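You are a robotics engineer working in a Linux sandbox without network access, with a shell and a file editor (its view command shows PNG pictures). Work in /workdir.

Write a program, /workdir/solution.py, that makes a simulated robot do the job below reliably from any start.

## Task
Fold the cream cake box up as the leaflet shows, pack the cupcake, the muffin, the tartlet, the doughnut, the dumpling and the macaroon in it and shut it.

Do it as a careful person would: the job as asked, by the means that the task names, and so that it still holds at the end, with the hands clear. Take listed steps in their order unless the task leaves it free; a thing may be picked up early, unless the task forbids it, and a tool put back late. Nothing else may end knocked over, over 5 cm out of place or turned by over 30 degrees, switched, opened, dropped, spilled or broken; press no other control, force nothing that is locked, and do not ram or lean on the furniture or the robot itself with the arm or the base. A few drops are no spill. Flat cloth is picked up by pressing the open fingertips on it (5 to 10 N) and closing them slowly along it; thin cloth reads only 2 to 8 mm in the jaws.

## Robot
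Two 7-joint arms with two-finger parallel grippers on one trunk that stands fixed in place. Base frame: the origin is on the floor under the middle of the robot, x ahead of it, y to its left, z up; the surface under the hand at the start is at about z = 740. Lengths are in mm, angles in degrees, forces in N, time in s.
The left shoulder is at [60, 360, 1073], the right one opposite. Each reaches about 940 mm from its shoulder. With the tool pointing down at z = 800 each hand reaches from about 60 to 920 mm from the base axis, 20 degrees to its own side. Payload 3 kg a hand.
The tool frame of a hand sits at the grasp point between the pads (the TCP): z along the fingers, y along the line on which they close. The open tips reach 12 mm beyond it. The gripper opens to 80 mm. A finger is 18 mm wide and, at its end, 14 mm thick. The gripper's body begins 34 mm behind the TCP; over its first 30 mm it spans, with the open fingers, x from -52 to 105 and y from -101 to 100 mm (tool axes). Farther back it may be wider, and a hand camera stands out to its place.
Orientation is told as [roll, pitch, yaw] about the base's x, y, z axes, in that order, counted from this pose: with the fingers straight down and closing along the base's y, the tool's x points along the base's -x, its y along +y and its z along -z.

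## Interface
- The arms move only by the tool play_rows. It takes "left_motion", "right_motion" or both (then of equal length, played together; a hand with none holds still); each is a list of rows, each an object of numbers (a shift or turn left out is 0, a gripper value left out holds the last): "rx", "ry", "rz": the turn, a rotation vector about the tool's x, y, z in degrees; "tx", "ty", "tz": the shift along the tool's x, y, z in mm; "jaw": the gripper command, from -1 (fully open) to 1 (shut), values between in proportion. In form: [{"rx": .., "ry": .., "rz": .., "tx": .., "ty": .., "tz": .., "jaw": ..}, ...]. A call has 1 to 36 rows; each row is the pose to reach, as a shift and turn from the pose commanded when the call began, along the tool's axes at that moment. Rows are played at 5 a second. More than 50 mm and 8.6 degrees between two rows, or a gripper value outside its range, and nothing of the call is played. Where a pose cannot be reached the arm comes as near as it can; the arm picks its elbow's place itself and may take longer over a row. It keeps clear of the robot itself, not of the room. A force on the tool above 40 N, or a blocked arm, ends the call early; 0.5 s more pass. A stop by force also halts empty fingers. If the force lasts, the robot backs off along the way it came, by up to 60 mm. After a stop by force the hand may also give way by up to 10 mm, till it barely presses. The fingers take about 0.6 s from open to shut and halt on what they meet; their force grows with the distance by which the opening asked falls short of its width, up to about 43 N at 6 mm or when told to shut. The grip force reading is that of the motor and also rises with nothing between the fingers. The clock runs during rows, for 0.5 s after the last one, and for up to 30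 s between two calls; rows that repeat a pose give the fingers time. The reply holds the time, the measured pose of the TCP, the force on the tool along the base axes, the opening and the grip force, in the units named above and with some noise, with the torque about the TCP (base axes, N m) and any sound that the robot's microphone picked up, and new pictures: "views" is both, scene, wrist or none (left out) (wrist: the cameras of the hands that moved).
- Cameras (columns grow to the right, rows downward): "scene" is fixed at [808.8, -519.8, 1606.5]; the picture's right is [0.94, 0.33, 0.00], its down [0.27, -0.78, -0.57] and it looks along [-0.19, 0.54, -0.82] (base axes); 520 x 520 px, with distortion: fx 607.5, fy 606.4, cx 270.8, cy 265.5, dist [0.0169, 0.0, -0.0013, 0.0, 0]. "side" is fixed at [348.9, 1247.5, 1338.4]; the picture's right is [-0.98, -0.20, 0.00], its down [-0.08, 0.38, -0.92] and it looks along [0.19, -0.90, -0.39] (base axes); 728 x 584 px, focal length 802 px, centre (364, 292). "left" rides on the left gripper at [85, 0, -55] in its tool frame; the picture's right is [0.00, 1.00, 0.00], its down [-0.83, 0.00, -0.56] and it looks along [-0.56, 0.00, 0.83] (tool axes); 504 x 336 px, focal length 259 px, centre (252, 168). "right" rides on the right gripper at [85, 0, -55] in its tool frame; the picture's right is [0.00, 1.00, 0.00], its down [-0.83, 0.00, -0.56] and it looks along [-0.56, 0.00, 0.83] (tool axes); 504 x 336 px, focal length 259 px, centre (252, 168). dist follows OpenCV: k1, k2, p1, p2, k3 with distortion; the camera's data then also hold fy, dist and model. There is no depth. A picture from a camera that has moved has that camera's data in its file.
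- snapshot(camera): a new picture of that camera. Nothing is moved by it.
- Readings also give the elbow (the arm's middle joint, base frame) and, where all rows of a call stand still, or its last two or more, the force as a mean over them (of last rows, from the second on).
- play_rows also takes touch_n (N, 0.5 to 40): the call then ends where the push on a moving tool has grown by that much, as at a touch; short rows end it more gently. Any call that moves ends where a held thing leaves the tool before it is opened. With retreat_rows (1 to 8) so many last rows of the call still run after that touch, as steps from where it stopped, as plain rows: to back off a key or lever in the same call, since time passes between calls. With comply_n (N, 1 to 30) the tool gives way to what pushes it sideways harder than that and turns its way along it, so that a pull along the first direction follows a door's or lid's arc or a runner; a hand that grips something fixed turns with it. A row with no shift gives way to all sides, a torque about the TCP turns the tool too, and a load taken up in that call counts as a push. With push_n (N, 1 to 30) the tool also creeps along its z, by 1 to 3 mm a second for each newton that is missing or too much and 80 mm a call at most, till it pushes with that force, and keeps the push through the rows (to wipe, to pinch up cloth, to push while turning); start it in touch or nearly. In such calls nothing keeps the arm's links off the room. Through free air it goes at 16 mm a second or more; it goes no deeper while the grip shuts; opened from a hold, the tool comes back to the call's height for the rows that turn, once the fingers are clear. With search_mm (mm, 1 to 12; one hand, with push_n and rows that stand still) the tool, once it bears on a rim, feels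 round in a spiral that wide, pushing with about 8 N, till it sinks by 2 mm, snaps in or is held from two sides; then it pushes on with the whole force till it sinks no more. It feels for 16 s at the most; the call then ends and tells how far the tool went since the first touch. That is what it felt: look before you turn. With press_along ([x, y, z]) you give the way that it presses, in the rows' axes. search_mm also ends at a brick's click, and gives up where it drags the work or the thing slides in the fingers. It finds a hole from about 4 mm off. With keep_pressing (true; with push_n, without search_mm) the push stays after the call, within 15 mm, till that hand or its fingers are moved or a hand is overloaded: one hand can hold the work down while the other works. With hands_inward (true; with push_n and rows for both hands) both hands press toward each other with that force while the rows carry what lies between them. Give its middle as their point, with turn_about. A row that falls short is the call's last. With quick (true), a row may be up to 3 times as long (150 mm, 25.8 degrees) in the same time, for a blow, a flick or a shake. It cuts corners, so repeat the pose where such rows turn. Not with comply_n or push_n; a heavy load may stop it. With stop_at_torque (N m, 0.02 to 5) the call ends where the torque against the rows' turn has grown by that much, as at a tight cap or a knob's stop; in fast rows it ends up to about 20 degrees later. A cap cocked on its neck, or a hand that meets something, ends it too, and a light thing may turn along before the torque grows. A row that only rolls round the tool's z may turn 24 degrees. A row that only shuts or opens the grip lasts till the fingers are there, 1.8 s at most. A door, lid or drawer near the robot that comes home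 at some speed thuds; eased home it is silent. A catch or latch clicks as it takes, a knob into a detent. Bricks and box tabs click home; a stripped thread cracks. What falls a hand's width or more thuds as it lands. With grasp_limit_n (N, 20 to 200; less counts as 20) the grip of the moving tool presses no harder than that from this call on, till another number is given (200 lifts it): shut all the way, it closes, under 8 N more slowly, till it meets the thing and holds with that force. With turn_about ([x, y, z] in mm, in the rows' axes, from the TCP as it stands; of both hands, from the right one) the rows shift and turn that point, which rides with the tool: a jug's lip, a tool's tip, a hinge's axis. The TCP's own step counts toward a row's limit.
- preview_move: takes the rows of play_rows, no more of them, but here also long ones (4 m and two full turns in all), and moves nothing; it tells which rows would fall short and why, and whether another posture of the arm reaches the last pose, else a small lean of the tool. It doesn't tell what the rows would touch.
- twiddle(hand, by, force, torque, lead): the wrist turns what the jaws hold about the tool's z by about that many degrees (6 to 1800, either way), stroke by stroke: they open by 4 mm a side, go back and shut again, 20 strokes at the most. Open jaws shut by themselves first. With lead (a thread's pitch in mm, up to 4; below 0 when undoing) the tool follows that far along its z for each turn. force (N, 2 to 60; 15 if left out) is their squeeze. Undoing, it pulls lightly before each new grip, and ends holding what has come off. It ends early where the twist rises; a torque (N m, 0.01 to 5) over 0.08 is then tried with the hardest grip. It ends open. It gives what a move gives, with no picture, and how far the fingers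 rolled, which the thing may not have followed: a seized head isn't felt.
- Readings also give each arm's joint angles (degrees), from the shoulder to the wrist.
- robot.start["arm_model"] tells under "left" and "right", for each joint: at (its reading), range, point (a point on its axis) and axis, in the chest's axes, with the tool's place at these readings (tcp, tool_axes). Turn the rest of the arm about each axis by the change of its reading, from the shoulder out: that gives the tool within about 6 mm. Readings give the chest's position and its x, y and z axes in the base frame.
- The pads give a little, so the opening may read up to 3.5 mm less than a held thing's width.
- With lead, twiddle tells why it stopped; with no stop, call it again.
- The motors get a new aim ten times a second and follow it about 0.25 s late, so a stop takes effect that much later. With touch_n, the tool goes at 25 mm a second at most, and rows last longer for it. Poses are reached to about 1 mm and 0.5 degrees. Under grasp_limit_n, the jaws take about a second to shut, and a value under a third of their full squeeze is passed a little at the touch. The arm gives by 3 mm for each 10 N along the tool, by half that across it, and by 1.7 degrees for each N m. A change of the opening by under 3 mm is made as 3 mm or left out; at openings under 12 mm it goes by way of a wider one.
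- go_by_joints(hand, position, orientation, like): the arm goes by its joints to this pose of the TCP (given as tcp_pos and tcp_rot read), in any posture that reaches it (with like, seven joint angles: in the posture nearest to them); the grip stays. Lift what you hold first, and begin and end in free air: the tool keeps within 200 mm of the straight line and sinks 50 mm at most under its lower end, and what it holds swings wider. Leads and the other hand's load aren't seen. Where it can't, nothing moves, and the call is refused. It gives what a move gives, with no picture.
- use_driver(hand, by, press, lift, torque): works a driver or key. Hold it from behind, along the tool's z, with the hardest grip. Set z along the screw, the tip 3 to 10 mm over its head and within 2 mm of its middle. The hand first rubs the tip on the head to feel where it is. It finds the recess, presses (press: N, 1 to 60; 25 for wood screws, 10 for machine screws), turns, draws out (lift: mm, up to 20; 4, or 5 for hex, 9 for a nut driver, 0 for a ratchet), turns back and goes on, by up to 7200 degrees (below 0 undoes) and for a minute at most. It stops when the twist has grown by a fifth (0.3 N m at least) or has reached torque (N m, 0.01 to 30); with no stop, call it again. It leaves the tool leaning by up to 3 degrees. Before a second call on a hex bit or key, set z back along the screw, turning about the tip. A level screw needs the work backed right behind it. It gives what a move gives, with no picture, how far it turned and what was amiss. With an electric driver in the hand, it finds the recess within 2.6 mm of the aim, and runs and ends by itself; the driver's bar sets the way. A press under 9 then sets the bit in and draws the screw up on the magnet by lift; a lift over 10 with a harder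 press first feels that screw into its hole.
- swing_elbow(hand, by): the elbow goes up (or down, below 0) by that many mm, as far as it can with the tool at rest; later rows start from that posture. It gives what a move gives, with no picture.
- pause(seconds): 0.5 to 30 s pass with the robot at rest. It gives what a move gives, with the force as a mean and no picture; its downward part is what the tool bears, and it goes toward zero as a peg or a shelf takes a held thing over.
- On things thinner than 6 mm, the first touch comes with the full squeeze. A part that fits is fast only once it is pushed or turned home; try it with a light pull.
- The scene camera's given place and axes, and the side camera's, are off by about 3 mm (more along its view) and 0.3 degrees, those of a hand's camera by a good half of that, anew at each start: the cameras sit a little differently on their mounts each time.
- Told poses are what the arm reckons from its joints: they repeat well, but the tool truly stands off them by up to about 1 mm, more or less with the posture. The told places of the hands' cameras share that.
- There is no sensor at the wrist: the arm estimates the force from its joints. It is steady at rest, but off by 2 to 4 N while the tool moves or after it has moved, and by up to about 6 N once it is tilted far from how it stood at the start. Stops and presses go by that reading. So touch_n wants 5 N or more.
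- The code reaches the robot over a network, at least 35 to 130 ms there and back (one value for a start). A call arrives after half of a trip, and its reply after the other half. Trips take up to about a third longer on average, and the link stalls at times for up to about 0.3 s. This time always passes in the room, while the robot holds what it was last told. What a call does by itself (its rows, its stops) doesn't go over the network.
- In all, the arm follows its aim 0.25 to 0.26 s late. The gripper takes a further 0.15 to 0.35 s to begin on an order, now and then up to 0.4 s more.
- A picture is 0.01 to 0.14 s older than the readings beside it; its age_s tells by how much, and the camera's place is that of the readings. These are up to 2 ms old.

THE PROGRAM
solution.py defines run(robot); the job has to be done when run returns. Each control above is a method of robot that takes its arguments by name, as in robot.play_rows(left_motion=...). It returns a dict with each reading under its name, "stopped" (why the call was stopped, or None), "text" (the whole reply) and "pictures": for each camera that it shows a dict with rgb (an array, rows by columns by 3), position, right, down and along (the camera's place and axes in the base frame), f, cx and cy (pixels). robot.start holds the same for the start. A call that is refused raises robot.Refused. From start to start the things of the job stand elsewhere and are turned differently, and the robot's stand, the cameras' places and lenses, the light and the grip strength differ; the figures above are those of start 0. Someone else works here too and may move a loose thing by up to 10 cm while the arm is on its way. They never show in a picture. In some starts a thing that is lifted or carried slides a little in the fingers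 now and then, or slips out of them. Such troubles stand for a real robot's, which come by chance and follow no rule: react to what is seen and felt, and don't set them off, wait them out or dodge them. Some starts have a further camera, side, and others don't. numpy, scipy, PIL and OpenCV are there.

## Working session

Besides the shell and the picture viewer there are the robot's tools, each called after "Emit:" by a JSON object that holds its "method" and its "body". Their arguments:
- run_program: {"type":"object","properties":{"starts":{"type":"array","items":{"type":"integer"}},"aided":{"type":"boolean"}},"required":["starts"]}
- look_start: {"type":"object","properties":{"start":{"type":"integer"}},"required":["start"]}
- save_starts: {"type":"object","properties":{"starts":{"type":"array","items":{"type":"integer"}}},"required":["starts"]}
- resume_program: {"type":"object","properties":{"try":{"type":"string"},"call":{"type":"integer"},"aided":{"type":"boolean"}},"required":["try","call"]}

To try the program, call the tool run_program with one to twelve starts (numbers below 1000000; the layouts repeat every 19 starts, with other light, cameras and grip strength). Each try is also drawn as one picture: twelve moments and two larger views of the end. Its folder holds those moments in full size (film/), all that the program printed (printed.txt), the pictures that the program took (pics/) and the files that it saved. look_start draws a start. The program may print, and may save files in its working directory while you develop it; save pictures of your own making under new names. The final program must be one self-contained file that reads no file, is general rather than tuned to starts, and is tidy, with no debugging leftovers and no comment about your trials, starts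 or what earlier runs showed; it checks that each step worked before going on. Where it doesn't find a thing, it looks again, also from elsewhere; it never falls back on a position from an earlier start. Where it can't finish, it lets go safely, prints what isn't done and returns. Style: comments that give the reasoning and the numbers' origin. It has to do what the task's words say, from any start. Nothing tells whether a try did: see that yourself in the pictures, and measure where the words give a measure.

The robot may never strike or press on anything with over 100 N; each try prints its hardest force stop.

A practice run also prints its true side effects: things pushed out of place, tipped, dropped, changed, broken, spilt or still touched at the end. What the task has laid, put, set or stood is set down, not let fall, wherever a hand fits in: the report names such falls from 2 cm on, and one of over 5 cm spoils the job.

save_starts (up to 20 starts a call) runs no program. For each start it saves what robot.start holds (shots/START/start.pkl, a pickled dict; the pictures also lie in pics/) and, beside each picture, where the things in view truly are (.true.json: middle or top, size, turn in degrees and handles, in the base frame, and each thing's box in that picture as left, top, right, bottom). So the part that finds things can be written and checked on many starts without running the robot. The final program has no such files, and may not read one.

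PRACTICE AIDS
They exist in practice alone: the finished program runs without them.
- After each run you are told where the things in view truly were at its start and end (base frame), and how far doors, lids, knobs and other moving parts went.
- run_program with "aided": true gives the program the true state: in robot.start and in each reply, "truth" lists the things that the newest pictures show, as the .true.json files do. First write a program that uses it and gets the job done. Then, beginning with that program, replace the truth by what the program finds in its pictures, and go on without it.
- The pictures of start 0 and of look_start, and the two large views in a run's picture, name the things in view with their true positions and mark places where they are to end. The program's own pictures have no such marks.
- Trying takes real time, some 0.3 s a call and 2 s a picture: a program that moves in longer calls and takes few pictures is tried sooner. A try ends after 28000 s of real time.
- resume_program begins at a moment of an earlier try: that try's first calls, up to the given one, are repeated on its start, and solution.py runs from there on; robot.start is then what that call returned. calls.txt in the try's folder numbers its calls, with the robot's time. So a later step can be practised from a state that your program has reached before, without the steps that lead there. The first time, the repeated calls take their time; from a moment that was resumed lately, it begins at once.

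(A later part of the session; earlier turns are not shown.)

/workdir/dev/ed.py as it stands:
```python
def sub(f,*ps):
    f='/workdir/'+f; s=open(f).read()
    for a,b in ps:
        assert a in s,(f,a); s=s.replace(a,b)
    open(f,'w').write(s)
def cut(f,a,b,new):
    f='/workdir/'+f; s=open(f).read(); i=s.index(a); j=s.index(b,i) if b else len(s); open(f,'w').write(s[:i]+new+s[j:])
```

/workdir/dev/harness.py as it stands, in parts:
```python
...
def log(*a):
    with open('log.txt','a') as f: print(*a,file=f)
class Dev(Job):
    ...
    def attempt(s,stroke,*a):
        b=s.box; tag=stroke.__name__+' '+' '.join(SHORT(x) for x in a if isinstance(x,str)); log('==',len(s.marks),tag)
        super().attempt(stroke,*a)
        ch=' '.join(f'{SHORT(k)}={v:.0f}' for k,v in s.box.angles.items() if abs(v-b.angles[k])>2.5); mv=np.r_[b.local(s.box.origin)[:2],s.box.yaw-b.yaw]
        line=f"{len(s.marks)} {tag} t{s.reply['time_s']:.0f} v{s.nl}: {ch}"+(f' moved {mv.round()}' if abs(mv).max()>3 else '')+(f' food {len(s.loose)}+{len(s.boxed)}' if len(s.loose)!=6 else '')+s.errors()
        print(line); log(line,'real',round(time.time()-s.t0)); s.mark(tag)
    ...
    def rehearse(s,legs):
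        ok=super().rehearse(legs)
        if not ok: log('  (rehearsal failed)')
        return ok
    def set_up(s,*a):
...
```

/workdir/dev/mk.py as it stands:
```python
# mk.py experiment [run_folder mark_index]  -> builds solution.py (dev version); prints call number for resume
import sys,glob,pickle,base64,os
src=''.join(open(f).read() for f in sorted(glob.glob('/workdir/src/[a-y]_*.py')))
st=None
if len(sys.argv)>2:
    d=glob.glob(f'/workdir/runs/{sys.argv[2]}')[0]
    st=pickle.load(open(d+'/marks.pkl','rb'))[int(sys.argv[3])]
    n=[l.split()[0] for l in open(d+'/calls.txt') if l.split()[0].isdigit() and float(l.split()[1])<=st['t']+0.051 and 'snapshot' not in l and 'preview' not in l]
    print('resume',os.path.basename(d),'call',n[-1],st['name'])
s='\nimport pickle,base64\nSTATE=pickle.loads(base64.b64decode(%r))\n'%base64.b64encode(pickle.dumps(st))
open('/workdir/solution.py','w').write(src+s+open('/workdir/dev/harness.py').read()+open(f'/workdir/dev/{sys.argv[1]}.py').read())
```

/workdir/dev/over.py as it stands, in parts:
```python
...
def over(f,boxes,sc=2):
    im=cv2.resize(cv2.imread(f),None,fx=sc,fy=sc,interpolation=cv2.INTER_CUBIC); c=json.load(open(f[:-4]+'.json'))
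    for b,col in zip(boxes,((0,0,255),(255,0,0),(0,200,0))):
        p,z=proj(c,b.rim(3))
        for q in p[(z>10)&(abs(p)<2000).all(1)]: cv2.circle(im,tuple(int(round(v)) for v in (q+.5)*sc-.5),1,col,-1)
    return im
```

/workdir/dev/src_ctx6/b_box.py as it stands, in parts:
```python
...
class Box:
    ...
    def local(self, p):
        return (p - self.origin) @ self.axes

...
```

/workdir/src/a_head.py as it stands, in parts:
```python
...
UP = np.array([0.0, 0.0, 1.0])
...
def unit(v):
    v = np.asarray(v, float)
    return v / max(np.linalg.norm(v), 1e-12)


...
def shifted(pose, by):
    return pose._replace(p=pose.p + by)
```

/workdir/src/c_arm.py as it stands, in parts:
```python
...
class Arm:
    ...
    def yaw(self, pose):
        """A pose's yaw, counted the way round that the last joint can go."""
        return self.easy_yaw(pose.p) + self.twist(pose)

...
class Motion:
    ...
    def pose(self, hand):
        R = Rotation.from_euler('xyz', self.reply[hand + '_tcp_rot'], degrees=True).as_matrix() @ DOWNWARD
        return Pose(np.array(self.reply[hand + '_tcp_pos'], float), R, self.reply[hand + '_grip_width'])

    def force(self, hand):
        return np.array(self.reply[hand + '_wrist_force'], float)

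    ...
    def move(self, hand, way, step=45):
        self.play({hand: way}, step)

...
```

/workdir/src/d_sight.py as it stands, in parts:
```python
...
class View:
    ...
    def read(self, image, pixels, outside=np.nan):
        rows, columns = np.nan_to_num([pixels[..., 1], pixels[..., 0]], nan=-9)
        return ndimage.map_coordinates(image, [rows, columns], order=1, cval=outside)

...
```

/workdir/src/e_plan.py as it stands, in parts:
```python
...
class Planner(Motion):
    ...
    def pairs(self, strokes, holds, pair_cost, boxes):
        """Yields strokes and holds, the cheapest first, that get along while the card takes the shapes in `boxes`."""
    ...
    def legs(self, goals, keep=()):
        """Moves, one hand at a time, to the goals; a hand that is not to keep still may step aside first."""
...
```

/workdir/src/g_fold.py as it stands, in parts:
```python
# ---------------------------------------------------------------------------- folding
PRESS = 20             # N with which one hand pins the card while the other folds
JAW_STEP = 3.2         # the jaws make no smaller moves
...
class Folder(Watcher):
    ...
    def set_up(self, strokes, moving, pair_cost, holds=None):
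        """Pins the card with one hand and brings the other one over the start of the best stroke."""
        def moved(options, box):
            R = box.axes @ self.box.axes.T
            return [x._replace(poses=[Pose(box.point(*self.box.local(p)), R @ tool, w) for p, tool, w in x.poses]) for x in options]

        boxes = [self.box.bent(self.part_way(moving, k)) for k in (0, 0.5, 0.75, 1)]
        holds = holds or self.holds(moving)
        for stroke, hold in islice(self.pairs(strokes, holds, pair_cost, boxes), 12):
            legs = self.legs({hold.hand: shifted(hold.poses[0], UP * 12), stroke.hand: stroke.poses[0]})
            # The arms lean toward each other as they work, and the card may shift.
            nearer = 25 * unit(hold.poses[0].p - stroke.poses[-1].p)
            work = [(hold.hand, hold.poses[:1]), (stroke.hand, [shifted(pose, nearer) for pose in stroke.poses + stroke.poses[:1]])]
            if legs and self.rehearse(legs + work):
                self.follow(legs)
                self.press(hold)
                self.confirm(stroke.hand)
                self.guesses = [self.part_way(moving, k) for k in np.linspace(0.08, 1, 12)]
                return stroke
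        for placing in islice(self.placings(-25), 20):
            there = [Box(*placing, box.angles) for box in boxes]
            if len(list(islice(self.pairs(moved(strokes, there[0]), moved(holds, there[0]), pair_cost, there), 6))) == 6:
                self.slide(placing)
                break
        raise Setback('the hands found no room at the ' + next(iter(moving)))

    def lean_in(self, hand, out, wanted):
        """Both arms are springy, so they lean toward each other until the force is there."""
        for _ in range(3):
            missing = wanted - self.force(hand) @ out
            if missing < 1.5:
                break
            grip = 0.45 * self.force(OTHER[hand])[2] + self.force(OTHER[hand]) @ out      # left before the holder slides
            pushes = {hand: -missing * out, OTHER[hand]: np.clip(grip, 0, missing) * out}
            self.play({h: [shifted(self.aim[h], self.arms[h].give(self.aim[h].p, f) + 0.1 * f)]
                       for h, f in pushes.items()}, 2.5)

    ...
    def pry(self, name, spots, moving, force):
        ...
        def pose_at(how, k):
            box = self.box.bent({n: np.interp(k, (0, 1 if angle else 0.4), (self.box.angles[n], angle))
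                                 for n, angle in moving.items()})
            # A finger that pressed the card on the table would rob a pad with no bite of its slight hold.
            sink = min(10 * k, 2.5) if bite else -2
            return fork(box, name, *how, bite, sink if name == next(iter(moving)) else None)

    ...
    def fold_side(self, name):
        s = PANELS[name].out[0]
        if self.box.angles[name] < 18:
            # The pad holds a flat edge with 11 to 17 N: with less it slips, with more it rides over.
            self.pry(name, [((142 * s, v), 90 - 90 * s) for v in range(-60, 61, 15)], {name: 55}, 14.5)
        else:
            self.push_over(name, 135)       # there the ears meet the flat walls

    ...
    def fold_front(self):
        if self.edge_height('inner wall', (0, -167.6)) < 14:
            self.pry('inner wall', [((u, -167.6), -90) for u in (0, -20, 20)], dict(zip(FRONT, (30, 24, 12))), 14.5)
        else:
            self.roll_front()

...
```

Emit:
{"method": "run_program", "body": {"starts": [4,15,0], "aided": true}}

```text
start 4: the program crashed; ended at 117 s after 67 calls; force stops 0; side effects: order box left side is still touched; picture: runs/086_start4/film.png
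truly, at the start (base frame, mm): cream cake box middle [584.0, 150.0, 741.0], turned 0.0 degrees; cupcake middle [466.0, -120.0, 754.0], turned 124.0 degrees; cream cake box inside top [584.0, 152.0, 743.0], turned 0.0 degrees; muffin middle [565.0, -83.0, 755.0], turned 15.0 degrees; tartlet middle [477.0, -211.0, 752.0], turned -88.0 degrees; doughnut middle [648.0, -83.0, 754.0], turned 21.0 degrees; dumpling middle [593.0, -291.0, 755.0], turned -113.0 degrees; macaroon middle [612.0, -189.0, 755.0], turned -29.0 degrees; cream cake box left side middle [463.0, 151.0, 741.0], turned to 0.0 degrees (shut 90.0, open 0.0); cream cake box back wall middle [584.0, 249.0, 741.0], turned to -0.0 degrees (shut 90.0, open 0.0); cream cake box left back ear middle [464.0, 249.0, 741.0], turned to 0.0 degrees (shut 90.0, open 0.0); cream cake box front wall middle [583.0, 52.0, 741.0], turned to -0.0 degrees (shut 90.0, open 0.0); cream cake box left front ear middle [463.0, 51.0, 741.0], turned to -0.0 degrees (shut 90.0, open 0.0); cream cake box wall top middle [583.0, 27.0, 741.0], turned to -0.0 degrees (shut 90.0, open 0.0); cream cake box right side middle [704.0, 150.0, 741.0], turned to 0.0 degrees (shut 90.0, open 0.0); cream cake box inner wall middle [583.0, 3.0, 741.0], turned to 0.0 degrees (shut 90.0, open 0.0)
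truly, at the end (base frame, mm): cream cake box middle [583.0, 150.0, 742.0], turned -1.0 degrees; cupcake middle [466.0, -120.0, 754.0], turned 124.0 degrees; cream cake box inside top [583.0, 152.0, 743.0], turned -1.0 degrees; muffin middle [565.0, -83.0, 755.0], turned 15.0 degrees; tartlet middle [477.0, -211.0, 752.0], turned -88.0 degrees; doughnut middle [648.0, -83.0, 754.0], turned 21.0 degrees; dumpling middle [593.0, -291.0, 755.0], turned -113.0 degrees; macaroon middle [612.0, -189.0, 755.0], turned -29.0 degrees; cream cake box left side middle [462.0, 152.0, 741.0], turned to -0.0 degrees (shut 90.0, open 0.0); cream cake box left front ear middle [461.0, 52.0, 742.0], turned to 0.4 degrees (shut 90.0, open 0.0); cream cake box right side middle [703.0, 148.0, 745.0], turned to 10.5 degrees (shut 90.0, open 0.0); cream cake box right front ear middle [701.0, 48.0, 745.0], turned to 0.0 degrees (shut 90.0, open 0.0); cream cake box left back ear middle [464.0, 250.0, 742.0], turned to 0.0 degrees (shut 90.0, open 0.0); cream cake box front wall middle [581.0, 52.0, 742.0], turned to 0.1 degrees (shut 90.0, open 0.0); cream cake box right back ear middle [705.0, 246.0, 745.0], turned to -0.0 degrees (shut 90.0, open 0.0); cream cake box wall top middle [581.0, 27.0, 742.0], turned to -0.0 degrees (shut 90.0, open 0.0)
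truly, parts that move: cream cake box left side turns from 90 (shut) to 0 (open) degrees: 0 at the start, -0.1 to 0.1 on the way, -0 at the end; cream cake box back wall turns from 90 (shut) to 0 (open) degrees: -0 at the start, -0 to -0 on the way, -0 at the end; cream cake box left back ear turns from 90 (shut) to 0 (open) degrees: 0 at the start, 0 to 0 on the way, 0 at the end; cream cake box front wall turns from 90 (shut) to 0 (open) degrees: -0 at the start, -0 to 0.1 on the way, 0.1 at the end; cream cake box left front ear turns from 90 (shut) to 0 (open) degrees: -0 at the start, -0 to 0.4 on the way, 0.4 at the end; cream cake box wall top turns from 90 (shut) to 0 (open) degrees: -0 at the start, -0 to -0 on the way, -0 at the end; cream cake box right side turns from 90 (shut) to 0 (open) degrees: 0 at the start, 0 to 10.5 on the way, 10.5 at the end; cream cake box inner wall turns from 90 (shut) to 0 (open) degrees: 0 at the start, 0 to 0 on the way, -0 at the end
survey [583.8 150.4] -0.4 6 
1 fold_side RS t65 v4: 
2 fold_side RS t104 v6: RS=10
Traceback (most recent call last):
  File "solution.py", line 1386, in run
    d.fold_up()
    ~~~~~~~~~^^
  File "solution.py", line 1303, in fold_up
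    self.fold(name, enough, self.fold_side, name)
    ~~~~~~~~~^^^^^^^^^^^^^^^^^^^^^^^^^^^^^^^^^^^^
  File "solution.py", line 1288, in fold
    self.attempt(stroke, *arguments)
    ~~~~~~~~~~~~^^^^^^^^^^^^^^^^^^^^
  File "solution.py", line 1359, in attempt
    super().attempt(stroke,*a)
    ~~~~~~~~~~~~~~~^^^^^^^^^^^
  File "solution.py", line 1278, in attempt
    stroke(*arguments)
    ~~~~~~^^^^^^^^^^^^
  File "solution.py", line 1182, in fold_side
    self.pry(name, [((142 * s, v), 90 - 90 * s) for v in range(-60, 61, 15)], {name: 55}, 14.5)
    ~~~~~~~~^^^^^^^^^^^^^^^^^^^^^^^^^^^^^^^^^^^^^^^^^^^^^^^^^^^^^^^^^^^^^^^^^^^^^^^^^^^^^^^^^^^
  File "solution.py", line 1158, in pry
    self.lift_edge(hand, pose_at(how, 0), stages, out, force, bite == 0)
    ~~~~~~~~~~~~~~^^^^^^^^^^^^^^^^^^^^^^^^^^^^^^^^^^^^^^^^^^^^^^^^^^^^^^
  File "solution.py", line 1113, in lift_edge
    self.move(hand, [shifted(beside, z * UP) for z in (30, 12, 5, 3, 1.5, 0) + (-1,) * grounded])
                                                                               ~~~~~~^~~~~~~~~~
TypeError: can't multiply sequence by non-int of type 'numpy.bool'

start 15: the program ran to its end; ended at 423 s after 372 calls; force stops 0; side effects: none; picture: runs/086_start15/film.png
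truly, at the start (base frame, mm): cream cake box middle [577.0, 132.0, 741.0], turned -4.0 degrees; cupcake middle [392.0, -119.0, 754.0], turned -174.0 degrees; cream cake box inside top [577.0, 134.0, 743.0], turned -4.0 degrees; muffin middle [470.0, -335.0, 755.0], turned 161.0 degrees; tartlet middle [564.0, -170.0, 752.0], turned 108.0 degrees; doughnut middle [685.0, -154.0, 754.0], turned 4.0 degrees; dumpling middle [441.0, -253.0, 755.0], turned -90.0 degrees; macaroon middle [471.0, -87.0, 755.0], turned -44.0 degrees; cream cake box right back ear middle [703.0, 221.0, 741.0], turned to 0.0 degrees (shut 90.0, open 0.0); leaflet middle [855.0, 111.0, 873.0], turned -93.0 degrees; cream cake box right side middle [697.0, 124.0, 741.0], turned to 0.0 degrees (shut 90.0, open 0.0); cream cake box back wall middle [583.0, 230.0, 741.0], turned to -0.0 degrees (shut 90.0, open 0.0); cream cake box right lid wing middle [700.0, 318.0, 741.0], turned to 0.0 degrees (shut 90.0, open 0.0); cream cake box lid middle [590.0, 323.0, 741.0], turned to 0.0 degrees (shut 90.0, open 0.0); cream cake box right front ear middle [690.0, 24.0, 741.0], turned to -0.0 degrees (shut 90.0, open 0.0); cream cake box front wall middle [570.0, 34.0, 741.0], turned to -0.0 degrees (shut 90.0, open 0.0)
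truly, at the end (base frame, mm): cream cake box middle [511.0, 181.0, 742.0], turned -3.0 degrees; cupcake middle [392.0, -119.0, 754.0], turned -174.0 degrees; cream cake box inside top [511.0, 183.0, 743.0], turned -3.0 degrees; muffin middle [470.0, -335.0, 755.0], turned 161.0 degrees; tartlet middle [564.0, -170.0, 752.0], turned 108.0 degrees; doughnut middle [685.0, -154.0, 754.0], turned 4.0 degrees; dumpling middle [441.0, -253.0, 755.0], turned -90.0 degrees; macaroon middle [471.0, -87.0, 755.0], turned -44.0 degrees; cream cake box inner wall middle [503.0, 34.0, 742.0], turned to -0.0 degrees (shut 90.0, open 0.0); cream cake box lid flap middle [525.0, 461.0, 741.0], turned to 0.0 degrees (shut 90.0, open 0.0); cream cake box wall top middle [504.0, 58.0, 742.0], turned to -0.0 degrees (shut 90.0, open 0.0); cream cake box front wall middle [505.0, 83.0, 742.0], turned to 0.0 degrees (shut 90.0, open 0.0); cream cake box lid middle [521.0, 372.0, 742.0], turned to 0.0 degrees (shut 90.0, open 0.0); cream cake box right front ear middle [624.0, 75.0, 749.0], turned to 0.0 degrees (shut 90.0, open 0.0); cream cake box left lid wing middle [410.0, 381.0, 742.0], turned to 0.2 degrees (shut 90.0, open 0.0); cream cake box left front ear middle [385.0, 88.0, 742.0], turned to 0.6 degrees (shut 90.0, open 0.0)
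truly, parts that move: cream cake box right back ear turns from 90 (shut) to 0 (open) degrees: 0 at the start, 0 to 0 on the way, 0 at the end; cream cake box right side turns from 90 (shut) to 0 (open) degrees: 0 at the start, 0 to 19.7 on the way, 19.7 at the end; cream cake box back wall turns from 90 (shut) to 0 (open) degrees: -0 at the start, -0 to -0 on the way, -0 at the end; cream cake box right lid wing turns from 90 (shut) to 0 (open) degrees: 0 at the start, 0 to 0 on the way, 0 at the end; cream cake box lid turns from 90 (shut) to 0 (open) degrees: 0 at the start, 0 to 0 on the way, 0 at the end; cream cake box right front ear turns from 90 (shut) to 0 (open) degrees: -0 at the start, -0 to -0 on the way, 0 at the end; cream cake box front wall turns from 90 (shut) to 0 (open) degrees: -0 at the start, -0 to -0 on the way, 0 at the end; cream cake box left back ear turns from 90 (shut) to 0 (open) degrees: 0 at the start, 0 to 0 on the way, 0 at the end
survey [576.5 131. ] -3.8 6 
1 slide  t52 v4:  moved [-44.  34.  -2.]
2 fold_side RS t92 v6: 
3 fold_side RS t133 v8: 
4 fold_side RS t174 v10: RS=20
Setback: the hands found no room at the left side
5 fold_side LS t210 v12:  moved [-17.  12.   1.]
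Setback: the hands found no room at the left side
6 fold_side LS t247 v14:  moved [-16.  33.  -1.]
Setback: the hands found no room at the left side
7 fold_side LS t284 v16:  moved [  4. -33.   3.]
Setback: the hands found no room at the left side
8 fold_side LS t315 v18:  moved [ 0. 34. -0.]
Setback: the hands found no room at the left side
9 fold_side LS t353 v20:  moved [  2. -37.  -0.]
Setback: the hands found no room at the left side
10 fold_side LS t385 v22:  moved [ 0. 37. -0.]
Setback: the hands found no room at the left side
11 fold_side LS t422 v24:  moved [  3. -36.  -0.]
UNFINISHED the left side does not stay folded

start 0: the program crashed; ended at 142 s after 82 calls; force stops 0; side effects: order box left side is still touched; picture: runs/086_start0/film.png
truly, at the start (base frame, mm): cream cake box middle [572.0, 117.0, 741.0], turned 1.0 degrees; cupcake middle [590.0, -228.0, 754.0], turned -3.0 degrees; cream cake box inside top [572.0, 119.0, 743.0], turned 1.0 degrees; muffin middle [720.0, -254.0, 755.0], turned -153.0 degrees; tartlet middle [611.0, -96.0, 752.0], turned 5.0 degrees; doughnut middle [448.0, -168.0, 754.0], turned 89.0 degrees; dumpling middle [528.0, -154.0, 755.0], turned -11.0 degrees; macaroon middle [733.0, -76.0, 755.0], turned 81.0 degrees; cream cake box left side middle [452.0, 115.0, 741.0], turned to 0.0 degrees (shut 90.0, open 0.0); cream cake box back wall middle [570.0, 215.0, 741.0], turned to -0.0 degrees (shut 90.0, open 0.0); cream cake box left back ear middle [450.0, 212.0, 741.0], turned to 0.0 degrees (shut 90.0, open 0.0); cream cake box front wall middle [574.0, 19.0, 741.0], turned to -0.0 degrees (shut 90.0, open 0.0); cream cake box left front ear middle [454.0, 14.0, 741.0], turned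 to -0.0 degrees (shut 90.0, open 0.0); cream cake box lid middle [569.0, 308.0, 741.0], turned to 0.0 degrees (shut 90.0, open 0.0); cream cake box left lid wing middle [458.0, 309.0, 741.0], turned to 0.0 degrees (shut 90.0, open 0.0); cream cake box wall top middle [575.0, -6.0, 741.0], turned to -0.0 degrees (shut 90.0, open 0.0)
truly, at the end (base frame, mm): cream cake box middle [560.0, 153.0, 742.0], turned 0.0 degrees; cupcake middle [590.0, -228.0, 754.0], turned -3.0 degrees; cream cake box inside top [560.0, 154.0, 743.0], turned 0.0 degrees; muffin middle [720.0, -254.0, 755.0], turned -153.0 degrees; tartlet middle [611.0, -96.0, 752.0], turned 5.0 degrees; doughnut middle [448.0, -168.0, 754.0], turned 89.0 degrees; dumpling middle [528.0, -154.0, 755.0], turned -11.0 degrees; macaroon middle [733.0, -76.0, 755.0], turned 81.0 degrees; cream cake box left side middle [439.0, 152.0, 741.0], turned to -0.0 degrees (shut 90.0, open 0.0); cream cake box left front ear middle [440.0, 52.0, 742.0], turned to 0.4 degrees (shut 90.0, open 0.0); cream cake box right side middle [680.0, 153.0, 745.0], turned to 10.5 degrees (shut 90.0, open 0.0); cream cake box right front ear middle [680.0, 53.0, 745.0], turned to 0.0 degrees (shut 90.0, open 0.0); cream cake box left back ear middle [439.0, 250.0, 742.0], turned to 0.1 degrees (shut 90.0, open 0.0); cream cake box front wall middle [560.0, 54.0, 742.0], turned to 0.0 degrees (shut 90.0, open 0.0); cream cake box right back ear middle [680.0, 251.0, 745.0], turned to 0.0 degrees (shut 90.0, open 0.0); cream cake box wall top middle [560.0, 29.0, 742.0], turned to -0.0 degrees (shut 90.0, open 0.0)
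truly, parts that move: cream cake box left side turns from 90 (shut) to 0 (open) degrees: 0 at the start, -0.1 to 0.3 on the way, -0 at the end; cream cake box back wall turns from 90 (shut) to 0 (open) degrees: -0 at the start, -0 to -0 on the way, -0 at the end; cream cake box left back ear turns from 90 (shut) to 0 (open) degrees: 0 at the start, 0 to 0.1 on the way, 0.1 at the end; cream cake box front wall turns from 90 (shut) to 0 (open) degrees: -0 at the start, -0 to -0 on the way, 0 at the end; cream cake box left front ear turns from 90 (shut) to 0 (open) degrees: -0 at the start, -0 to 0.4 on the way, 0.4 at the end; cream cake box lid turns from 90 (shut) to 0 (open) degrees: 0 at the start, 0 to 0 on the way, 0 at the end; cream cake box left lid wing turns from 90 (shut) to 0 (open) degrees: 0 at the start, 0 to 0.2 on the way, 0.2 at the end; cream cake box wall top turns from 90 (shut) to 0 (open) degrees: -0 at the start, -0 to -0 on the way, -0 at the end
survey [571.8 116.6] 1.0 6 
1 slide  t50 v4:  moved [-13.  36.  -1.]
2 fold_side RS t90 v6: 
3 fold_side RS t130 v8: RS=11
Traceback (most recent call last):
  File "solution.py", line 1386, in run
    d.fold_up()
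    ~~~~~~~~~^^
  File "solution.py", line 1303, in fold_up
    self.fold(name, enough, self.fold_side, name)
    ~~~~~~~~~^^^^^^^^^^^^^^^^^^^^^^^^^^^^^^^^^^^^
  File "solution.py", line 1288, in fold
    self.attempt(stroke, *arguments)
    ~~~~~~~~~~~~^^^^^^^^^^^^^^^^^^^^
  File "solution.py", line 1359, in attempt
    super().attempt(stroke,*a)
    ~~~~~~~~~~~~~~~^^^^^^^^^^^
  File "solution.py", line 1278, in attempt
    stroke(*arguments)
    ~~~~~~^^^^^^^^^^^^
  File "solution.py", line 1182, in fold_side
    self.pry(name, [((142 * s, v), 90 - 90 * s) for v in range(-60, 61, 15)], {name: 55}, 14.5)
    ~~~~~~~~^^^^^^^^^^^^^^^^^^^^^^^^^^^^^^^^^^^^^^^^^^^^^^^^^^^^^^^^^^^^^^^^^^^^^^^^^^^^^^^^^^^
  File "solution.py", line 1158, in pry
    self.lift_edge(hand, pose_at(how, 0), stages, out, force, bite == 0)
    ~~~~~~~~~~~~~~^^^^^^^^^^^^^^^^^^^^^^^^^^^^^^^^^^^^^^^^^^^^^^^^^^^^^^
  File "solution.py", line 1113, in lift_edge
    self.move(hand, [shifted(beside, z * UP) for z in (30, 12, 5, 3, 1.5, 0) + (-1,) * grounded])
                                                                               ~~~~~~^~~~~~~~~~
TypeError: can't multiply sequence by non-int of type 'numpy.bool'
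```

```bash
cd /workdir && for s in 4 15 0; do grep -v "^  l\|confirm" runs/086_start$s/log.txt | sed '/== 5/q' | grep -v "  3[0-9]\.[0-9 ]\] e" | cut -c1-150; done; sed -n '/== 5/,/== 7/p' runs/086_start15/log.txt | uniq -c | cut -c1-150
```

```text
== 1 fold_side RS
  PAIR ('right', 90, 0) [110. -60.  74.] hold ('left', -30, -17) (-120, -60) 1.6 s cpu
  r 42.1 [109.2 -60.   15. ] e [-0.6 -0.   1.8] F [-2.8 -4.4  4.1] w 75.6 0.0 | oF [ 0.9 -1.3 21.4]
  r 43.4 [103.6 -60.4  15.1] e [ 1.3 -0.4  0.6] F [5.4 0.4 2.5] w 76.9 2.5 | oF [-0.2 -1.2 21.9]
  r 44.4 [102.6 -60.6  15.2] e [ 3.4 -1.3  1.6] F [11.7  0.3  0.8] w 77.9 5.7 | oF [-8.3 -4.  22.1]
  r 47.6 [ 79.5 -58.9  40.1] e [-0.2  0.4  0.3] F [ 2.4 -1.3 -2. ] w 75.9 0.1 | oF [-7.7 -3.7 21.4]
  r 52.7 [ 96.9 -60.3  40.5] e [-0.3 -0.3  0.2] F [-1.6 -0.6 -1. ] w 75.9 0.0 | oF [-2.1 -1.4 23.1]
  r 53.6 [109.3 -59.9  40.7] e [-0.4  0.1  0.4] F [ 0.9 -2.5  0.6] w 75.9 0.1 | oF [-1.8 -2.  22.5]
  (rehearsal failed)
1 fold_side RS t65 v4:  real 71
== 2 fold_side RS
  PAIR ('right', 90, 0) [110. -60.  74.] hold ('left', -30, -17) (-120, -60) 1.6 s cpu
  r 80.9 [109.8 -60.2  15. ] e [ 0.1 -0.2  1.6] F [ 0.2 -1.6  3.8] w 75.9 0.1 | oF [ 1.2 -1.2 20.6]
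  r 82.2 [103.8 -60.2  14.9] e [ 1.6 -0.2  0.4] F [ 7.5 -2.  -0.4] w 76.9 2.4 | oF [ 0.7 -1.1 21. ]
  r 83.2 [102.8 -60.8  15.2] e [ 4.1 -1.7  1.7] F [14.  -1.2 -0.5] w 77.9 6.2 | oF [-7.9 -4.3 20.6]
  r 91.7 [ 96.8 -60.6  40.4] e [-0.5 -0.6  0.1] F [-2.  -1.2 -0.7] w 75.9 0.1 | oF [-1.  -1.7 21.4]
  r 92.6 [108.8 -60.2  40.2] e [-0.8 -0.2 -0.1] F [-1.1 -1.2  1.5] w 75.9 0.2 | oF [-1.  -1.5 21.8]
  (rehearsal failed)
2 fold_side RS t104 v6: RS=10 real 109
== 3 fold_side RS
  PAIR ('right', 90, 0) [109. -30.  74.] hold ('left', -30, -17) (-120, -30) 1.5 s cpu
== 1 slide 
1 slide  t52 v4:  moved [-44.  34.  -2.] real 58
== 2 fold_side RS
  PAIR ('right', 90, 0) [110. -60.  74.] hold ('left', -30, -17) (-120, -60) 1.5 s cpu
  r 69.1 [109.2 -60.5  15.2] e [-0.6 -0.5  2. ] F [-0.7 -2.4  5.2] w 76.0 0.0 | oF [ 2.9 -2.8 23. ]
  r 70.5 [103.8 -60.9  15.6] e [ 1.5 -0.9  0.9] F [5.  0.1 1.2] w 76.8 2.5 | oF [ 2.2 -3.  23.9]
  r 71.6 [102.7 -61.3  15.6] e [ 5.1 -2.4  2. ] F [13.3 -0.8  0.3] w 77.5 7.0 | oF [-5.8 -6.1 23. ]
  r 74.8 [ 77.3 -59.   40.9] e [-0.8 -0.1  1.1] F [-1.8 -1.7  0.2] w 76.0 0.0 | oF [-5.6 -5.7 22.2]
  r 80.0 [ 97.2 -60.3  40.8] e [-0.  -0.3  0.5] F [-1.5 -1.2  2.2] w 76.0 0.0 | oF [ 2.5 -3.2 23.7]
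  r 81.1 [109.  -60.   40.6] e [-0.7 -0.   0.3] F [ 0.4 -0.7  1.5] w 76.0 0.1 | oF [ 2.5 -2.9 23.8]
2 fold_side RS t92 v6:  real 94
== 3 fold_side RS
  (rehearsal failed)
  (rehearsal failed)
  (rehearsal failed)
  PAIR ('right', 90, 0) [109. -60.  74.] hold ('left', -30, -17) (-120, -60) 1.7 s cpu
  r 109.6 [109.4 -60.6  14.7] e [-0.2 -0.6  1. ] F [-2.1 -0.2  5.1] w 76.0 0.1 | oF [ 1.  -2.2 23.7]
  r 111.1 [103.8 -60.7  15.1] e [ 1.7 -0.7  0.9] F [5.3 0.1 1.4] w 76.8 3.4 | oF [ 0.8 -2.3 23.3]
  r 112.1 [103.  -61.   15.4] e [ 4.6 -1.9  2.1] F [11.3 -1.1  1.1] w 77.5 5.7 | oF [-5.9 -2.7 22.9]
  r 120.6 [ 96.3 -60.7  40.8] e [-0.9 -0.7  0.5] F [ 0.8 -0.2  0.8] w 76.0 0.1 | oF [ 0.9 -2.1 23.9]
  r 121.6 [108.7 -60.4  40.3] e [-0.8 -0.4 -0. ] F [-1.1 -0.6  0.6] w 76.0 0.0 | oF [ 0.7 -2.2 24.5]
3 fold_side RS t133 v8:  real 137
== 4 fold_side RS
  (rehearsal failed)
  (rehearsal failed)
  (rehearsal failed)
  PAIR ('right', 90, 0) [109. -61.  74.] hold ('left', -30, -17) (-120, -60) 1.6 s cpu
  r 150.2 [109.2 -60.   14.4] e [-0.3 -0.   0.4] F [-0.1 -0.1  2.4] w 76.0 0.6 | oF [ 0.9 -3.2 23.3]
  r 151.6 [103.7 -60.6  15.1] e [ 1.6 -0.6  1.2] F [ 4.8 -0.7  1. ] w 76.5 2.3 | oF [ 0.7 -3.3 23.7]
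  r 152.8 [102.9 -60.7  15.4] e [ 5.9 -1.9  2.7] F [14.  -1.8  1.9] w 77.5 6.7 | oF [-8.5 -4.9 23.9]
  r 161.3 [ 96.4 -60.3  41.1] e [-0.8 -0.3  0.8] F [-3.5 -1.1  0.8] w 76.0 0.1 | oF [ 0.6 -2.8 24.3]
  r 162.3 [108.6 -59.4  41. ] e [-0.7  0.6  0.7] F [-2.  -1.4  1.6] w 76.0 0.1 | oF [ 0.4 -3.2 23.8]
4 fold_side RS t174 v10: RS=20 real 179
== 5 fold_side LS
== 1 slide 
1 slide  t50 v4:  moved [-13.  36.  -1.] real 56
== 2 fold_side RS
  PAIR ('right', 90, 0) [109. -60.  74.] hold ('left', -30, -17) (-120, -60) 1.9 s cpu
  r 67.1 [109.6 -59.8  13.9] e [-0.2  0.2  0.7] F [-1.1 -0.8  4.3] w 75.8 0.0 | oF [ 0.8  0.6 23.4]
  r 68.5 [103.6 -60.6  13.7] e [ 1.3 -0.6  0.3] F [6.6 0.8 2. ] w 76.5 2.8 | oF [ 0.7  0.4 23.6]
  r 69.5 [103.  -61.1  13.9] e [ 4.  -1.9  1.4] F [12.2 -0.   0.8] w 77.1 5.0 | oF [-9.1 -1.3 25. ]
  r 77.8 [ 97.4 -60.   40.5] e [0.2 0.  0.2] F [-0.1  0.9  0.2] w 76.2 0.1 | oF [ 1.9 -1.3 23. ]
  r 78.7 [109.2 -60.4  40.5] e [-0.5 -0.4  0.2] F [-1.5  0.6 -0.3] w 76.2 0.2 | oF [ 1.8 -1.4 23.7]
  (rehearsal failed)
2 fold_side RS t90 v6:  real 92
== 3 fold_side RS
  PAIR ('right', 90, 0) [109. -30.  74.] hold ('left', -30, -17) (-120, -30) 1.9 s cpu
  r 106.2 [109.1 -30.5  13.7] e [-0.6 -0.5  0.5] F [0.  0.3 4.4] w 76.2 0.1 | oF [ 1.   1.  25.6]
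  r 107.6 [103.6 -30.8  13.9] e [ 1.4 -0.8  0.7] F [5.8 1.1 1.9] w 76.5 3.3 | oF [ 0.7  1.1 25.8]
  r 108.5 [102.9 -30.6  13.8] e [ 5.  -1.7  1.8] F [12.8  0.6  1.6] w 77.4 6.3 | oF [-8.9 -2.  26.6]
  r 109.3 [102.5 -31.   14.6] e [ 5.5 -2.3  2.8] F [14.8  1.1  1.3] w 77.8 7.1 | oF [-10.7  -2.4  26.9]
  r 117.5 [ 97.4 -30.5  40. ] e [ 0.2 -0.5 -0.3] F [-0.8  0.6  1.4] w 76.2 0.1 | oF [ 2.   2.4 24.6]
  r 118.6 [109.2 -30.7  40.1] e [-0.4 -0.7 -0.2] F [-1.9  0.2  0.5] w 76.2 0.1 | oF [ 2.2  2.3 24.2]
  (rehearsal failed)
3 fold_side RS t130 v8: RS=11 real 134
== 4 fold_side RS
  PAIR ('right', 90, 0) [108. -30.  74.] hold ('left', -30, -17) (-120, -30) 1.6 s cpu
      1 == 5 fold_side LS
     12   (rehearsal failed)
      1  confirm v11 [0.1 0.1] -0.1 
      1   l 200.4 [-24.8  32.2  29.7] e [-0.6 -0.4 -0.1] F [-0.2 -0.3 -1.5] w 69.5 0.0 | oF [ 0.5 -1.4  1.3]
      1 5 fold_side LS t210 v12:  moved [-17.  12.   1.] real 220
      1 == 6 fold_side LS
     12   (rehearsal failed)
      1  confirm v13 [-0.2  0.1] 0.0 
      1   l 237.0 [-24.3  53.4  29.8] e [-1.4  0.2  0. ] F [-0.8 -1.  -1.9] w 69.5 0.1 | oF [ 0.7 -0.3  1.9]
      1 6 fold_side LS t247 v14:  moved [-16.  33.  -1.] real 263
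      1 == 7 fold_side LS
```

```bash
cd /workdir; grep -n "preview" runs/086_start15/calls.txt | sed -n 20,26p | cut -c1-260; ls runs/086_start15
```

```text
81:81 135.6 s preview_move
82:82 135.8 s preview_move
83:83 136.0 s preview_move
84:84 136.1 s preview_move
98:98 164.1 s preview_move
105:105 178.4 s preview_move
106:106 178.5 s preview_move
calls.txt
film
film.png
log.txt
marks.pkl
pics
printed.txt
solution.py
v001.pkl
v002.pkl
v003.pkl
v004.pkl
v005.pkl
v006.pkl
v007.pkl
v008.pkl
v009.pkl
v010.pkl
v011.pkl
v012.pkl
v013.pkl
v014.pkl
v015.pkl
v016.pkl
v017.pkl
v018.pkl
v019.pkl
v020.pkl
v021.pkl
v022.pkl
v023.pkl
v024.pkl
```

```bash
cd /workdir && python3 - <<'E'
exec(open('dev/ed.py').read())
sub('src/g_fold.py',
 ("PRESS = 20 ","PRESS = 23 "),
 ("sink = min(10 * k, 2.5) if bite else -2\n","sink = min(10 * k, 2.5) if bite else -min(0.7 + 10 * k, 2)\n"),
 ("""        self.move(hand, [shifted(beside, z * UP) for z in (30, 12, 5, 3, 1.5, 0) + (-1,) * grounded])
        # Where the table has stopped the hand, that height is the true one.
        level = UP * (self.pose(hand).p[2] - beside.p[2] - 0.5) * grounded
        bias = self.force(hand) @ out
        self.move(hand, [shifted(first, level - 2.5 * out)], 2)
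        for way in stages:
            self.lean_in(hand, out, force + bias)
            offset = self.aim[hand].p - first.p
            self.move(hand, [shifted(pose, offset) for pose in way])
            first = way[-1]
            if self.force(hand) @ out - bias < force / 3 - 3:
                break
""","""        self.move(hand, [shifted(beside, z * UP) for z in (30, 12, 5, 3, 1.5, 0, -1 * grounded)])
        # Where the table has stopped the hand, that height is the true one.
        level = UP * (self.pose(hand).p[2] - beside.p[2] - 0.5) * grounded
        # The card is under 3 mm thick. Pressed into the table, the rubber gets half a millimetre more of it.
        dig = -3.5 * UP * (grounded and force > 10)
        self.move(hand, [shifted(first, level - 3 * out + k * dig) for k in (0, 0, 1)], 2)
        first = shifted(first, dig)
        for way in stages:
            self.lean_in(hand, out, force)
            offset = self.aim[hand].p - first.p
            self.move(hand, [shifted(pose, offset) for pose in way])
            first = way[-1]
            if self.force(hand) @ out < force / 3 - 3:
                break
"""),
 ("if missing < 1.5:","if missing < 1.2:"),
 ("""            # The pad holds a flat edge with 11 to 17 N: with less it slips, with more it rides over.
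""","""            # The pad holds a flat edge with 15 to 20 N: with less it slips, with more it rides over.
"""),
 ("{name: 55}, 14.5)","{name: 55}, 18 if self.box.angles[name] < 5 else 14)"),
 ("(30, 24, 12))), 14.5)","(30, 24, 12))), 13)"))
sub('dev/harness.py',
 ("""        ok=super().rehearse(legs)
        if not ok: log('  (rehearsal failed)')
""","""        rb=s.robot; txt=[]
        class W:
            Refused=rb.Refused
            def preview_move(_,**k):
                try: r=rb.preview_move(**k)
                except rb.Refused as e: txt.append(str(e)); raise
                txt.append(str(len(k['left_motion']))+' rows '+r['text'].replace('\\n',' ').replace('the arm would meet','').replace('would fall short','')); return r
        s.robot=W()
        try: ok=super().rehearse(legs)
        finally: s.robot=rb
        d=lambda h,p:(h[0],s.box.local(p.p).round().astype(int).tolist(),round(s.arms[h].yaw(p)-s.box.yaw),round(np.degrees(np.arcsin(p.R[2,0]))))
        if not ok: log('  (rehearsal failed)',[d(h,w[-1]) for h,w in legs[-2:]],txt[0][:260])
"""))
E
cat > dev/y2.py <<'E'
def run(robot):
    d=Dev(robot)
    d.placings=lambda g: iter(())
    d.attempt(d.fold_side,'left side')
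E
python3 dev/mk.py y2 086_start15 4
```

```text
resume 086_start15 call 101 fold_side RS
```

Emit:
{"method": "resume_program", "body": {"try": "086_start15", "call": 101, "aided": true}}

```text
start 15: the program ran to its end; ended at 186 s after 31 calls; force stops 0; side effects: none; picture: runs/087_start15/film.png
truly, at the start (base frame, mm): cream cake box middle [577.0, 132.0, 741.0], turned -4.0 degrees; cupcake middle [392.0, -119.0, 754.0], turned -174.0 degrees; cream cake box inside top [577.0, 134.0, 743.0], turned -4.0 degrees; muffin middle [470.0, -335.0, 755.0], turned 161.0 degrees; tartlet middle [564.0, -170.0, 752.0], turned 108.0 degrees; doughnut middle [685.0, -154.0, 754.0], turned 4.0 degrees; dumpling middle [441.0, -253.0, 755.0], turned -90.0 degrees; macaroon middle [471.0, -87.0, 755.0], turned -44.0 degrees; cream cake box right back ear middle [703.0, 221.0, 741.0], turned to 0.0 degrees (shut 90.0, open 0.0); leaflet middle [855.0, 111.0, 873.0], turned -93.0 degrees; cream cake box right side middle [697.0, 124.0, 741.0], turned to 0.0 degrees (shut 90.0, open 0.0); cream cake box back wall middle [583.0, 230.0, 741.0], turned to -0.0 degrees (shut 90.0, open 0.0); cream cake box right lid wing middle [700.0, 318.0, 741.0], turned to 0.0 degrees (shut 90.0, open 0.0); cream cake box lid middle [590.0, 323.0, 741.0], turned to 0.0 degrees (shut 90.0, open 0.0); cream cake box right front ear middle [690.0, 24.0, 741.0], turned to -0.0 degrees (shut 90.0, open 0.0); cream cake box front wall middle [570.0, 34.0, 741.0], turned to -0.0 degrees (shut 90.0, open 0.0)
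truly, at the end (base frame, mm): cream cake box middle [535.0, 169.0, 742.0], turned -6.0 degrees; cupcake middle [392.0, -119.0, 754.0], turned -174.0 degrees; cream cake box inside top [535.0, 171.0, 743.0], turned -6.0 degrees; muffin middle [470.0, -335.0, 755.0], turned 161.0 degrees; tartlet middle [564.0, -170.0, 752.0], turned 108.0 degrees; doughnut middle [685.0, -154.0, 754.0], turned 4.0 degrees; dumpling middle [441.0, -253.0, 755.0], turned -90.0 degrees; macaroon middle [471.0, -87.0, 755.0], turned -44.0 degrees; cream cake box lid middle [555.0, 359.0, 741.0], turned to 0.0 degrees (shut 90.0, open 0.0); cream cake box lid flap middle [564.0, 447.0, 742.0], turned to 0.0 degrees (shut 90.0, open 0.0); cream cake box inner wall middle [519.0, 22.0, 742.0], turned to -0.0 degrees (shut 90.0, open 0.0); cream cake box wall top middle [522.0, 46.0, 742.0], turned to -0.0 degrees (shut 90.0, open 0.0); cream cake box left lid wing middle [445.0, 373.0, 742.0], turned to 0.2 degrees (shut 90.0, open 0.0); cream cake box front wall middle [524.0, 71.0, 742.0], turned to 0.0 degrees (shut 90.0, open 0.0); cream cake box right front ear middle [643.0, 57.0, 749.0], turned to 0.0 degrees (shut 90.0, open 0.0); cream cake box back wall middle [545.0, 267.0, 742.0], turned to -0.0 degrees (shut 90.0, open 0.0)
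truly, parts that move: cream cake box right back ear turns from 90 (shut) to 0 (open) degrees: 0 at the start, 0 to 0 on the way, 0 at the end; cream cake box right side turns from 90 (shut) to 0 (open) degrees: 0 at the start, 0 to 19.7 on the way, 19.7 at the end; cream cake box back wall turns from 90 (shut) to 0 (open) degrees: -0 at the start, -0 to -0 on the way, -0 at the end; cream cake box right lid wing turns from 90 (shut) to 0 (open) degrees: 0 at the start, 0 to 0 on the way, 0 at the end; cream cake box lid turns from 90 (shut) to 0 (open) degrees: 0 at the start, 0 to 0 on the way, 0 at the end; cream cake box right front ear turns from 90 (shut) to 0 (open) degrees: -0 at the start, -0 to -0 on the way, 0 at the end; cream cake box front wall turns from 90 (shut) to 0 (open) degrees: -0 at the start, -0 to -0 on the way, 0 at the end; cream cake box left back ear turns from 90 (shut) to 0 (open) degrees: 0 at the start, 0 to 0 on the way, 0 at the end
Setback: the hands found no room at the left side
0 fold_side LS t186 v1:
```

```bash
cd /workdir && cut -c1-330 runs/087_start15/log.txt | head -14
```

```text
== 0 fold_side LS
  (rehearsal failed) [('r', [80, 0, 18], -30, 35), ('l', [-85, -26, 71], -90, 0)] 10 rows left hand : row 9 (row 9:  the other arm; short by 4.0 mm and 2.0 degrees; another posture of the arm reaches the last pose)
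  (rehearsal failed) [('r', [80, -30, 18], -30, 35), ('l', [-85, -56, 71], -90, 0)] 10 rows left hand : row 9 (row 9:  the other arm; short by 8.0 mm and 3.0 degrees; another posture of the arm reaches the last pose)
  (rehearsal failed) [('r', [76, 2, 17], 150, -17), ('l', [-86, 39, 71], -90, 0)] 8 rows left hand : row 7 (row 7:  the other arm; short by 18.0 mm and 7.0 degrees; another posture of the arm reaches the last pose)
  (rehearsal failed) [('r', [78, 4, 17], 120, -17), ('l', [-86, 39, 71], -90, 0)] 8 rows left hand : row 7, 8 (row 7:  the other arm; short by 23.0 mm and 9.0 degrees; another posture of the arm reaches the last pose)
  (rehearsal failed) [('r', [76, -28, 17], 150, -17), ('l', [-86, 9, 71], -90, 0)] 8 rows left hand : row 7, 8 (row 7:  the other arm; short by 20.0 mm and 8.0 degrees; another posture of the arm reaches the last pose)
  (rehearsal failed) [('r', [78, -26, 17], 120, -17), ('l', [-86, 9, 71], -90, 0)] 8 rows left hand : row 5, 7, 8 (row 5:  the other arm; short by 10.0 mm and 0.0 degrees; another posture of the arm reaches the last pose)
  (rehearsal failed) [('r', [76, -58, 17], 150, -17), ('l', [-86, -21, 71], -90, 0)] 8 rows left hand : row 5, 7, 8 (row 5:  the other arm; short by 6.0 mm and 0.0 degrees; another posture of the arm reaches the last pose)
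  (rehearsal failed) [('r', [76, 2, 17], 150, -17), ('l', [-86, 39, 71], 90, 0)] 10 rows left hand : row 9, 10 (row 9:  the other arm; short by 17.0 mm and 9.0 degrees; another posture of the arm reaches the last pose)
  (rehearsal failed) [('r', [78, -56, 17], 120, -17), ('l', [-86, -21, 71], -90, 0)] 8 rows left hand : row 5, 7, 8 (row 5:  the other arm; short by 19.0 mm and 0.0 degrees; another posture of the arm reaches the last pose)
  (rehearsal failed) [('r', [78, 4, 17], 120, -17), ('l', [-86, 39, 71], 90, 0)] 10 rows left hand : row 9, 10 (row 9:  the other arm; short by 23.0 mm and 11.0 degrees; another posture of the arm reaches the last pose)
  (rehearsal failed) [('r', [76, -28, 17], 150, -17), ('l', [-86, 9, 71], 90, 0)] 10 rows left hand : row 9, 10 (row 9:  the other arm; short by 20.0 mm and 10.0 degrees; another posture of the arm reaches the last pose)
  (rehearsal failed) [('r', [78, -26, 17], 120, -17), ('l', [-86, 9, 71], 90, 0)] 10 rows left hand : row 9, 10 (row 9:  the other arm; short by 25.0 mm and 12.0 degrees; another posture of the arm reaches the last pose)
0 fold_side LS t186 v1:  real 19
```

```bash
cd /workdir && python3 - <<'E'
exec(open('dev/ed.py').read())
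sub('src/g_fold.py',
 ("        for stroke, hold in islice(self.pairs(strokes, holds, pair_cost, boxes), 12):","        for spare, (stroke, hold) in product((22, 7), islice(self.pairs(strokes, holds, pair_cost, boxes), 12)):"),
 ("nearer = 25 * unit(","nearer = spare * unit("))
E
python3 dev/mk.py y1
```

```text
(no output)
```

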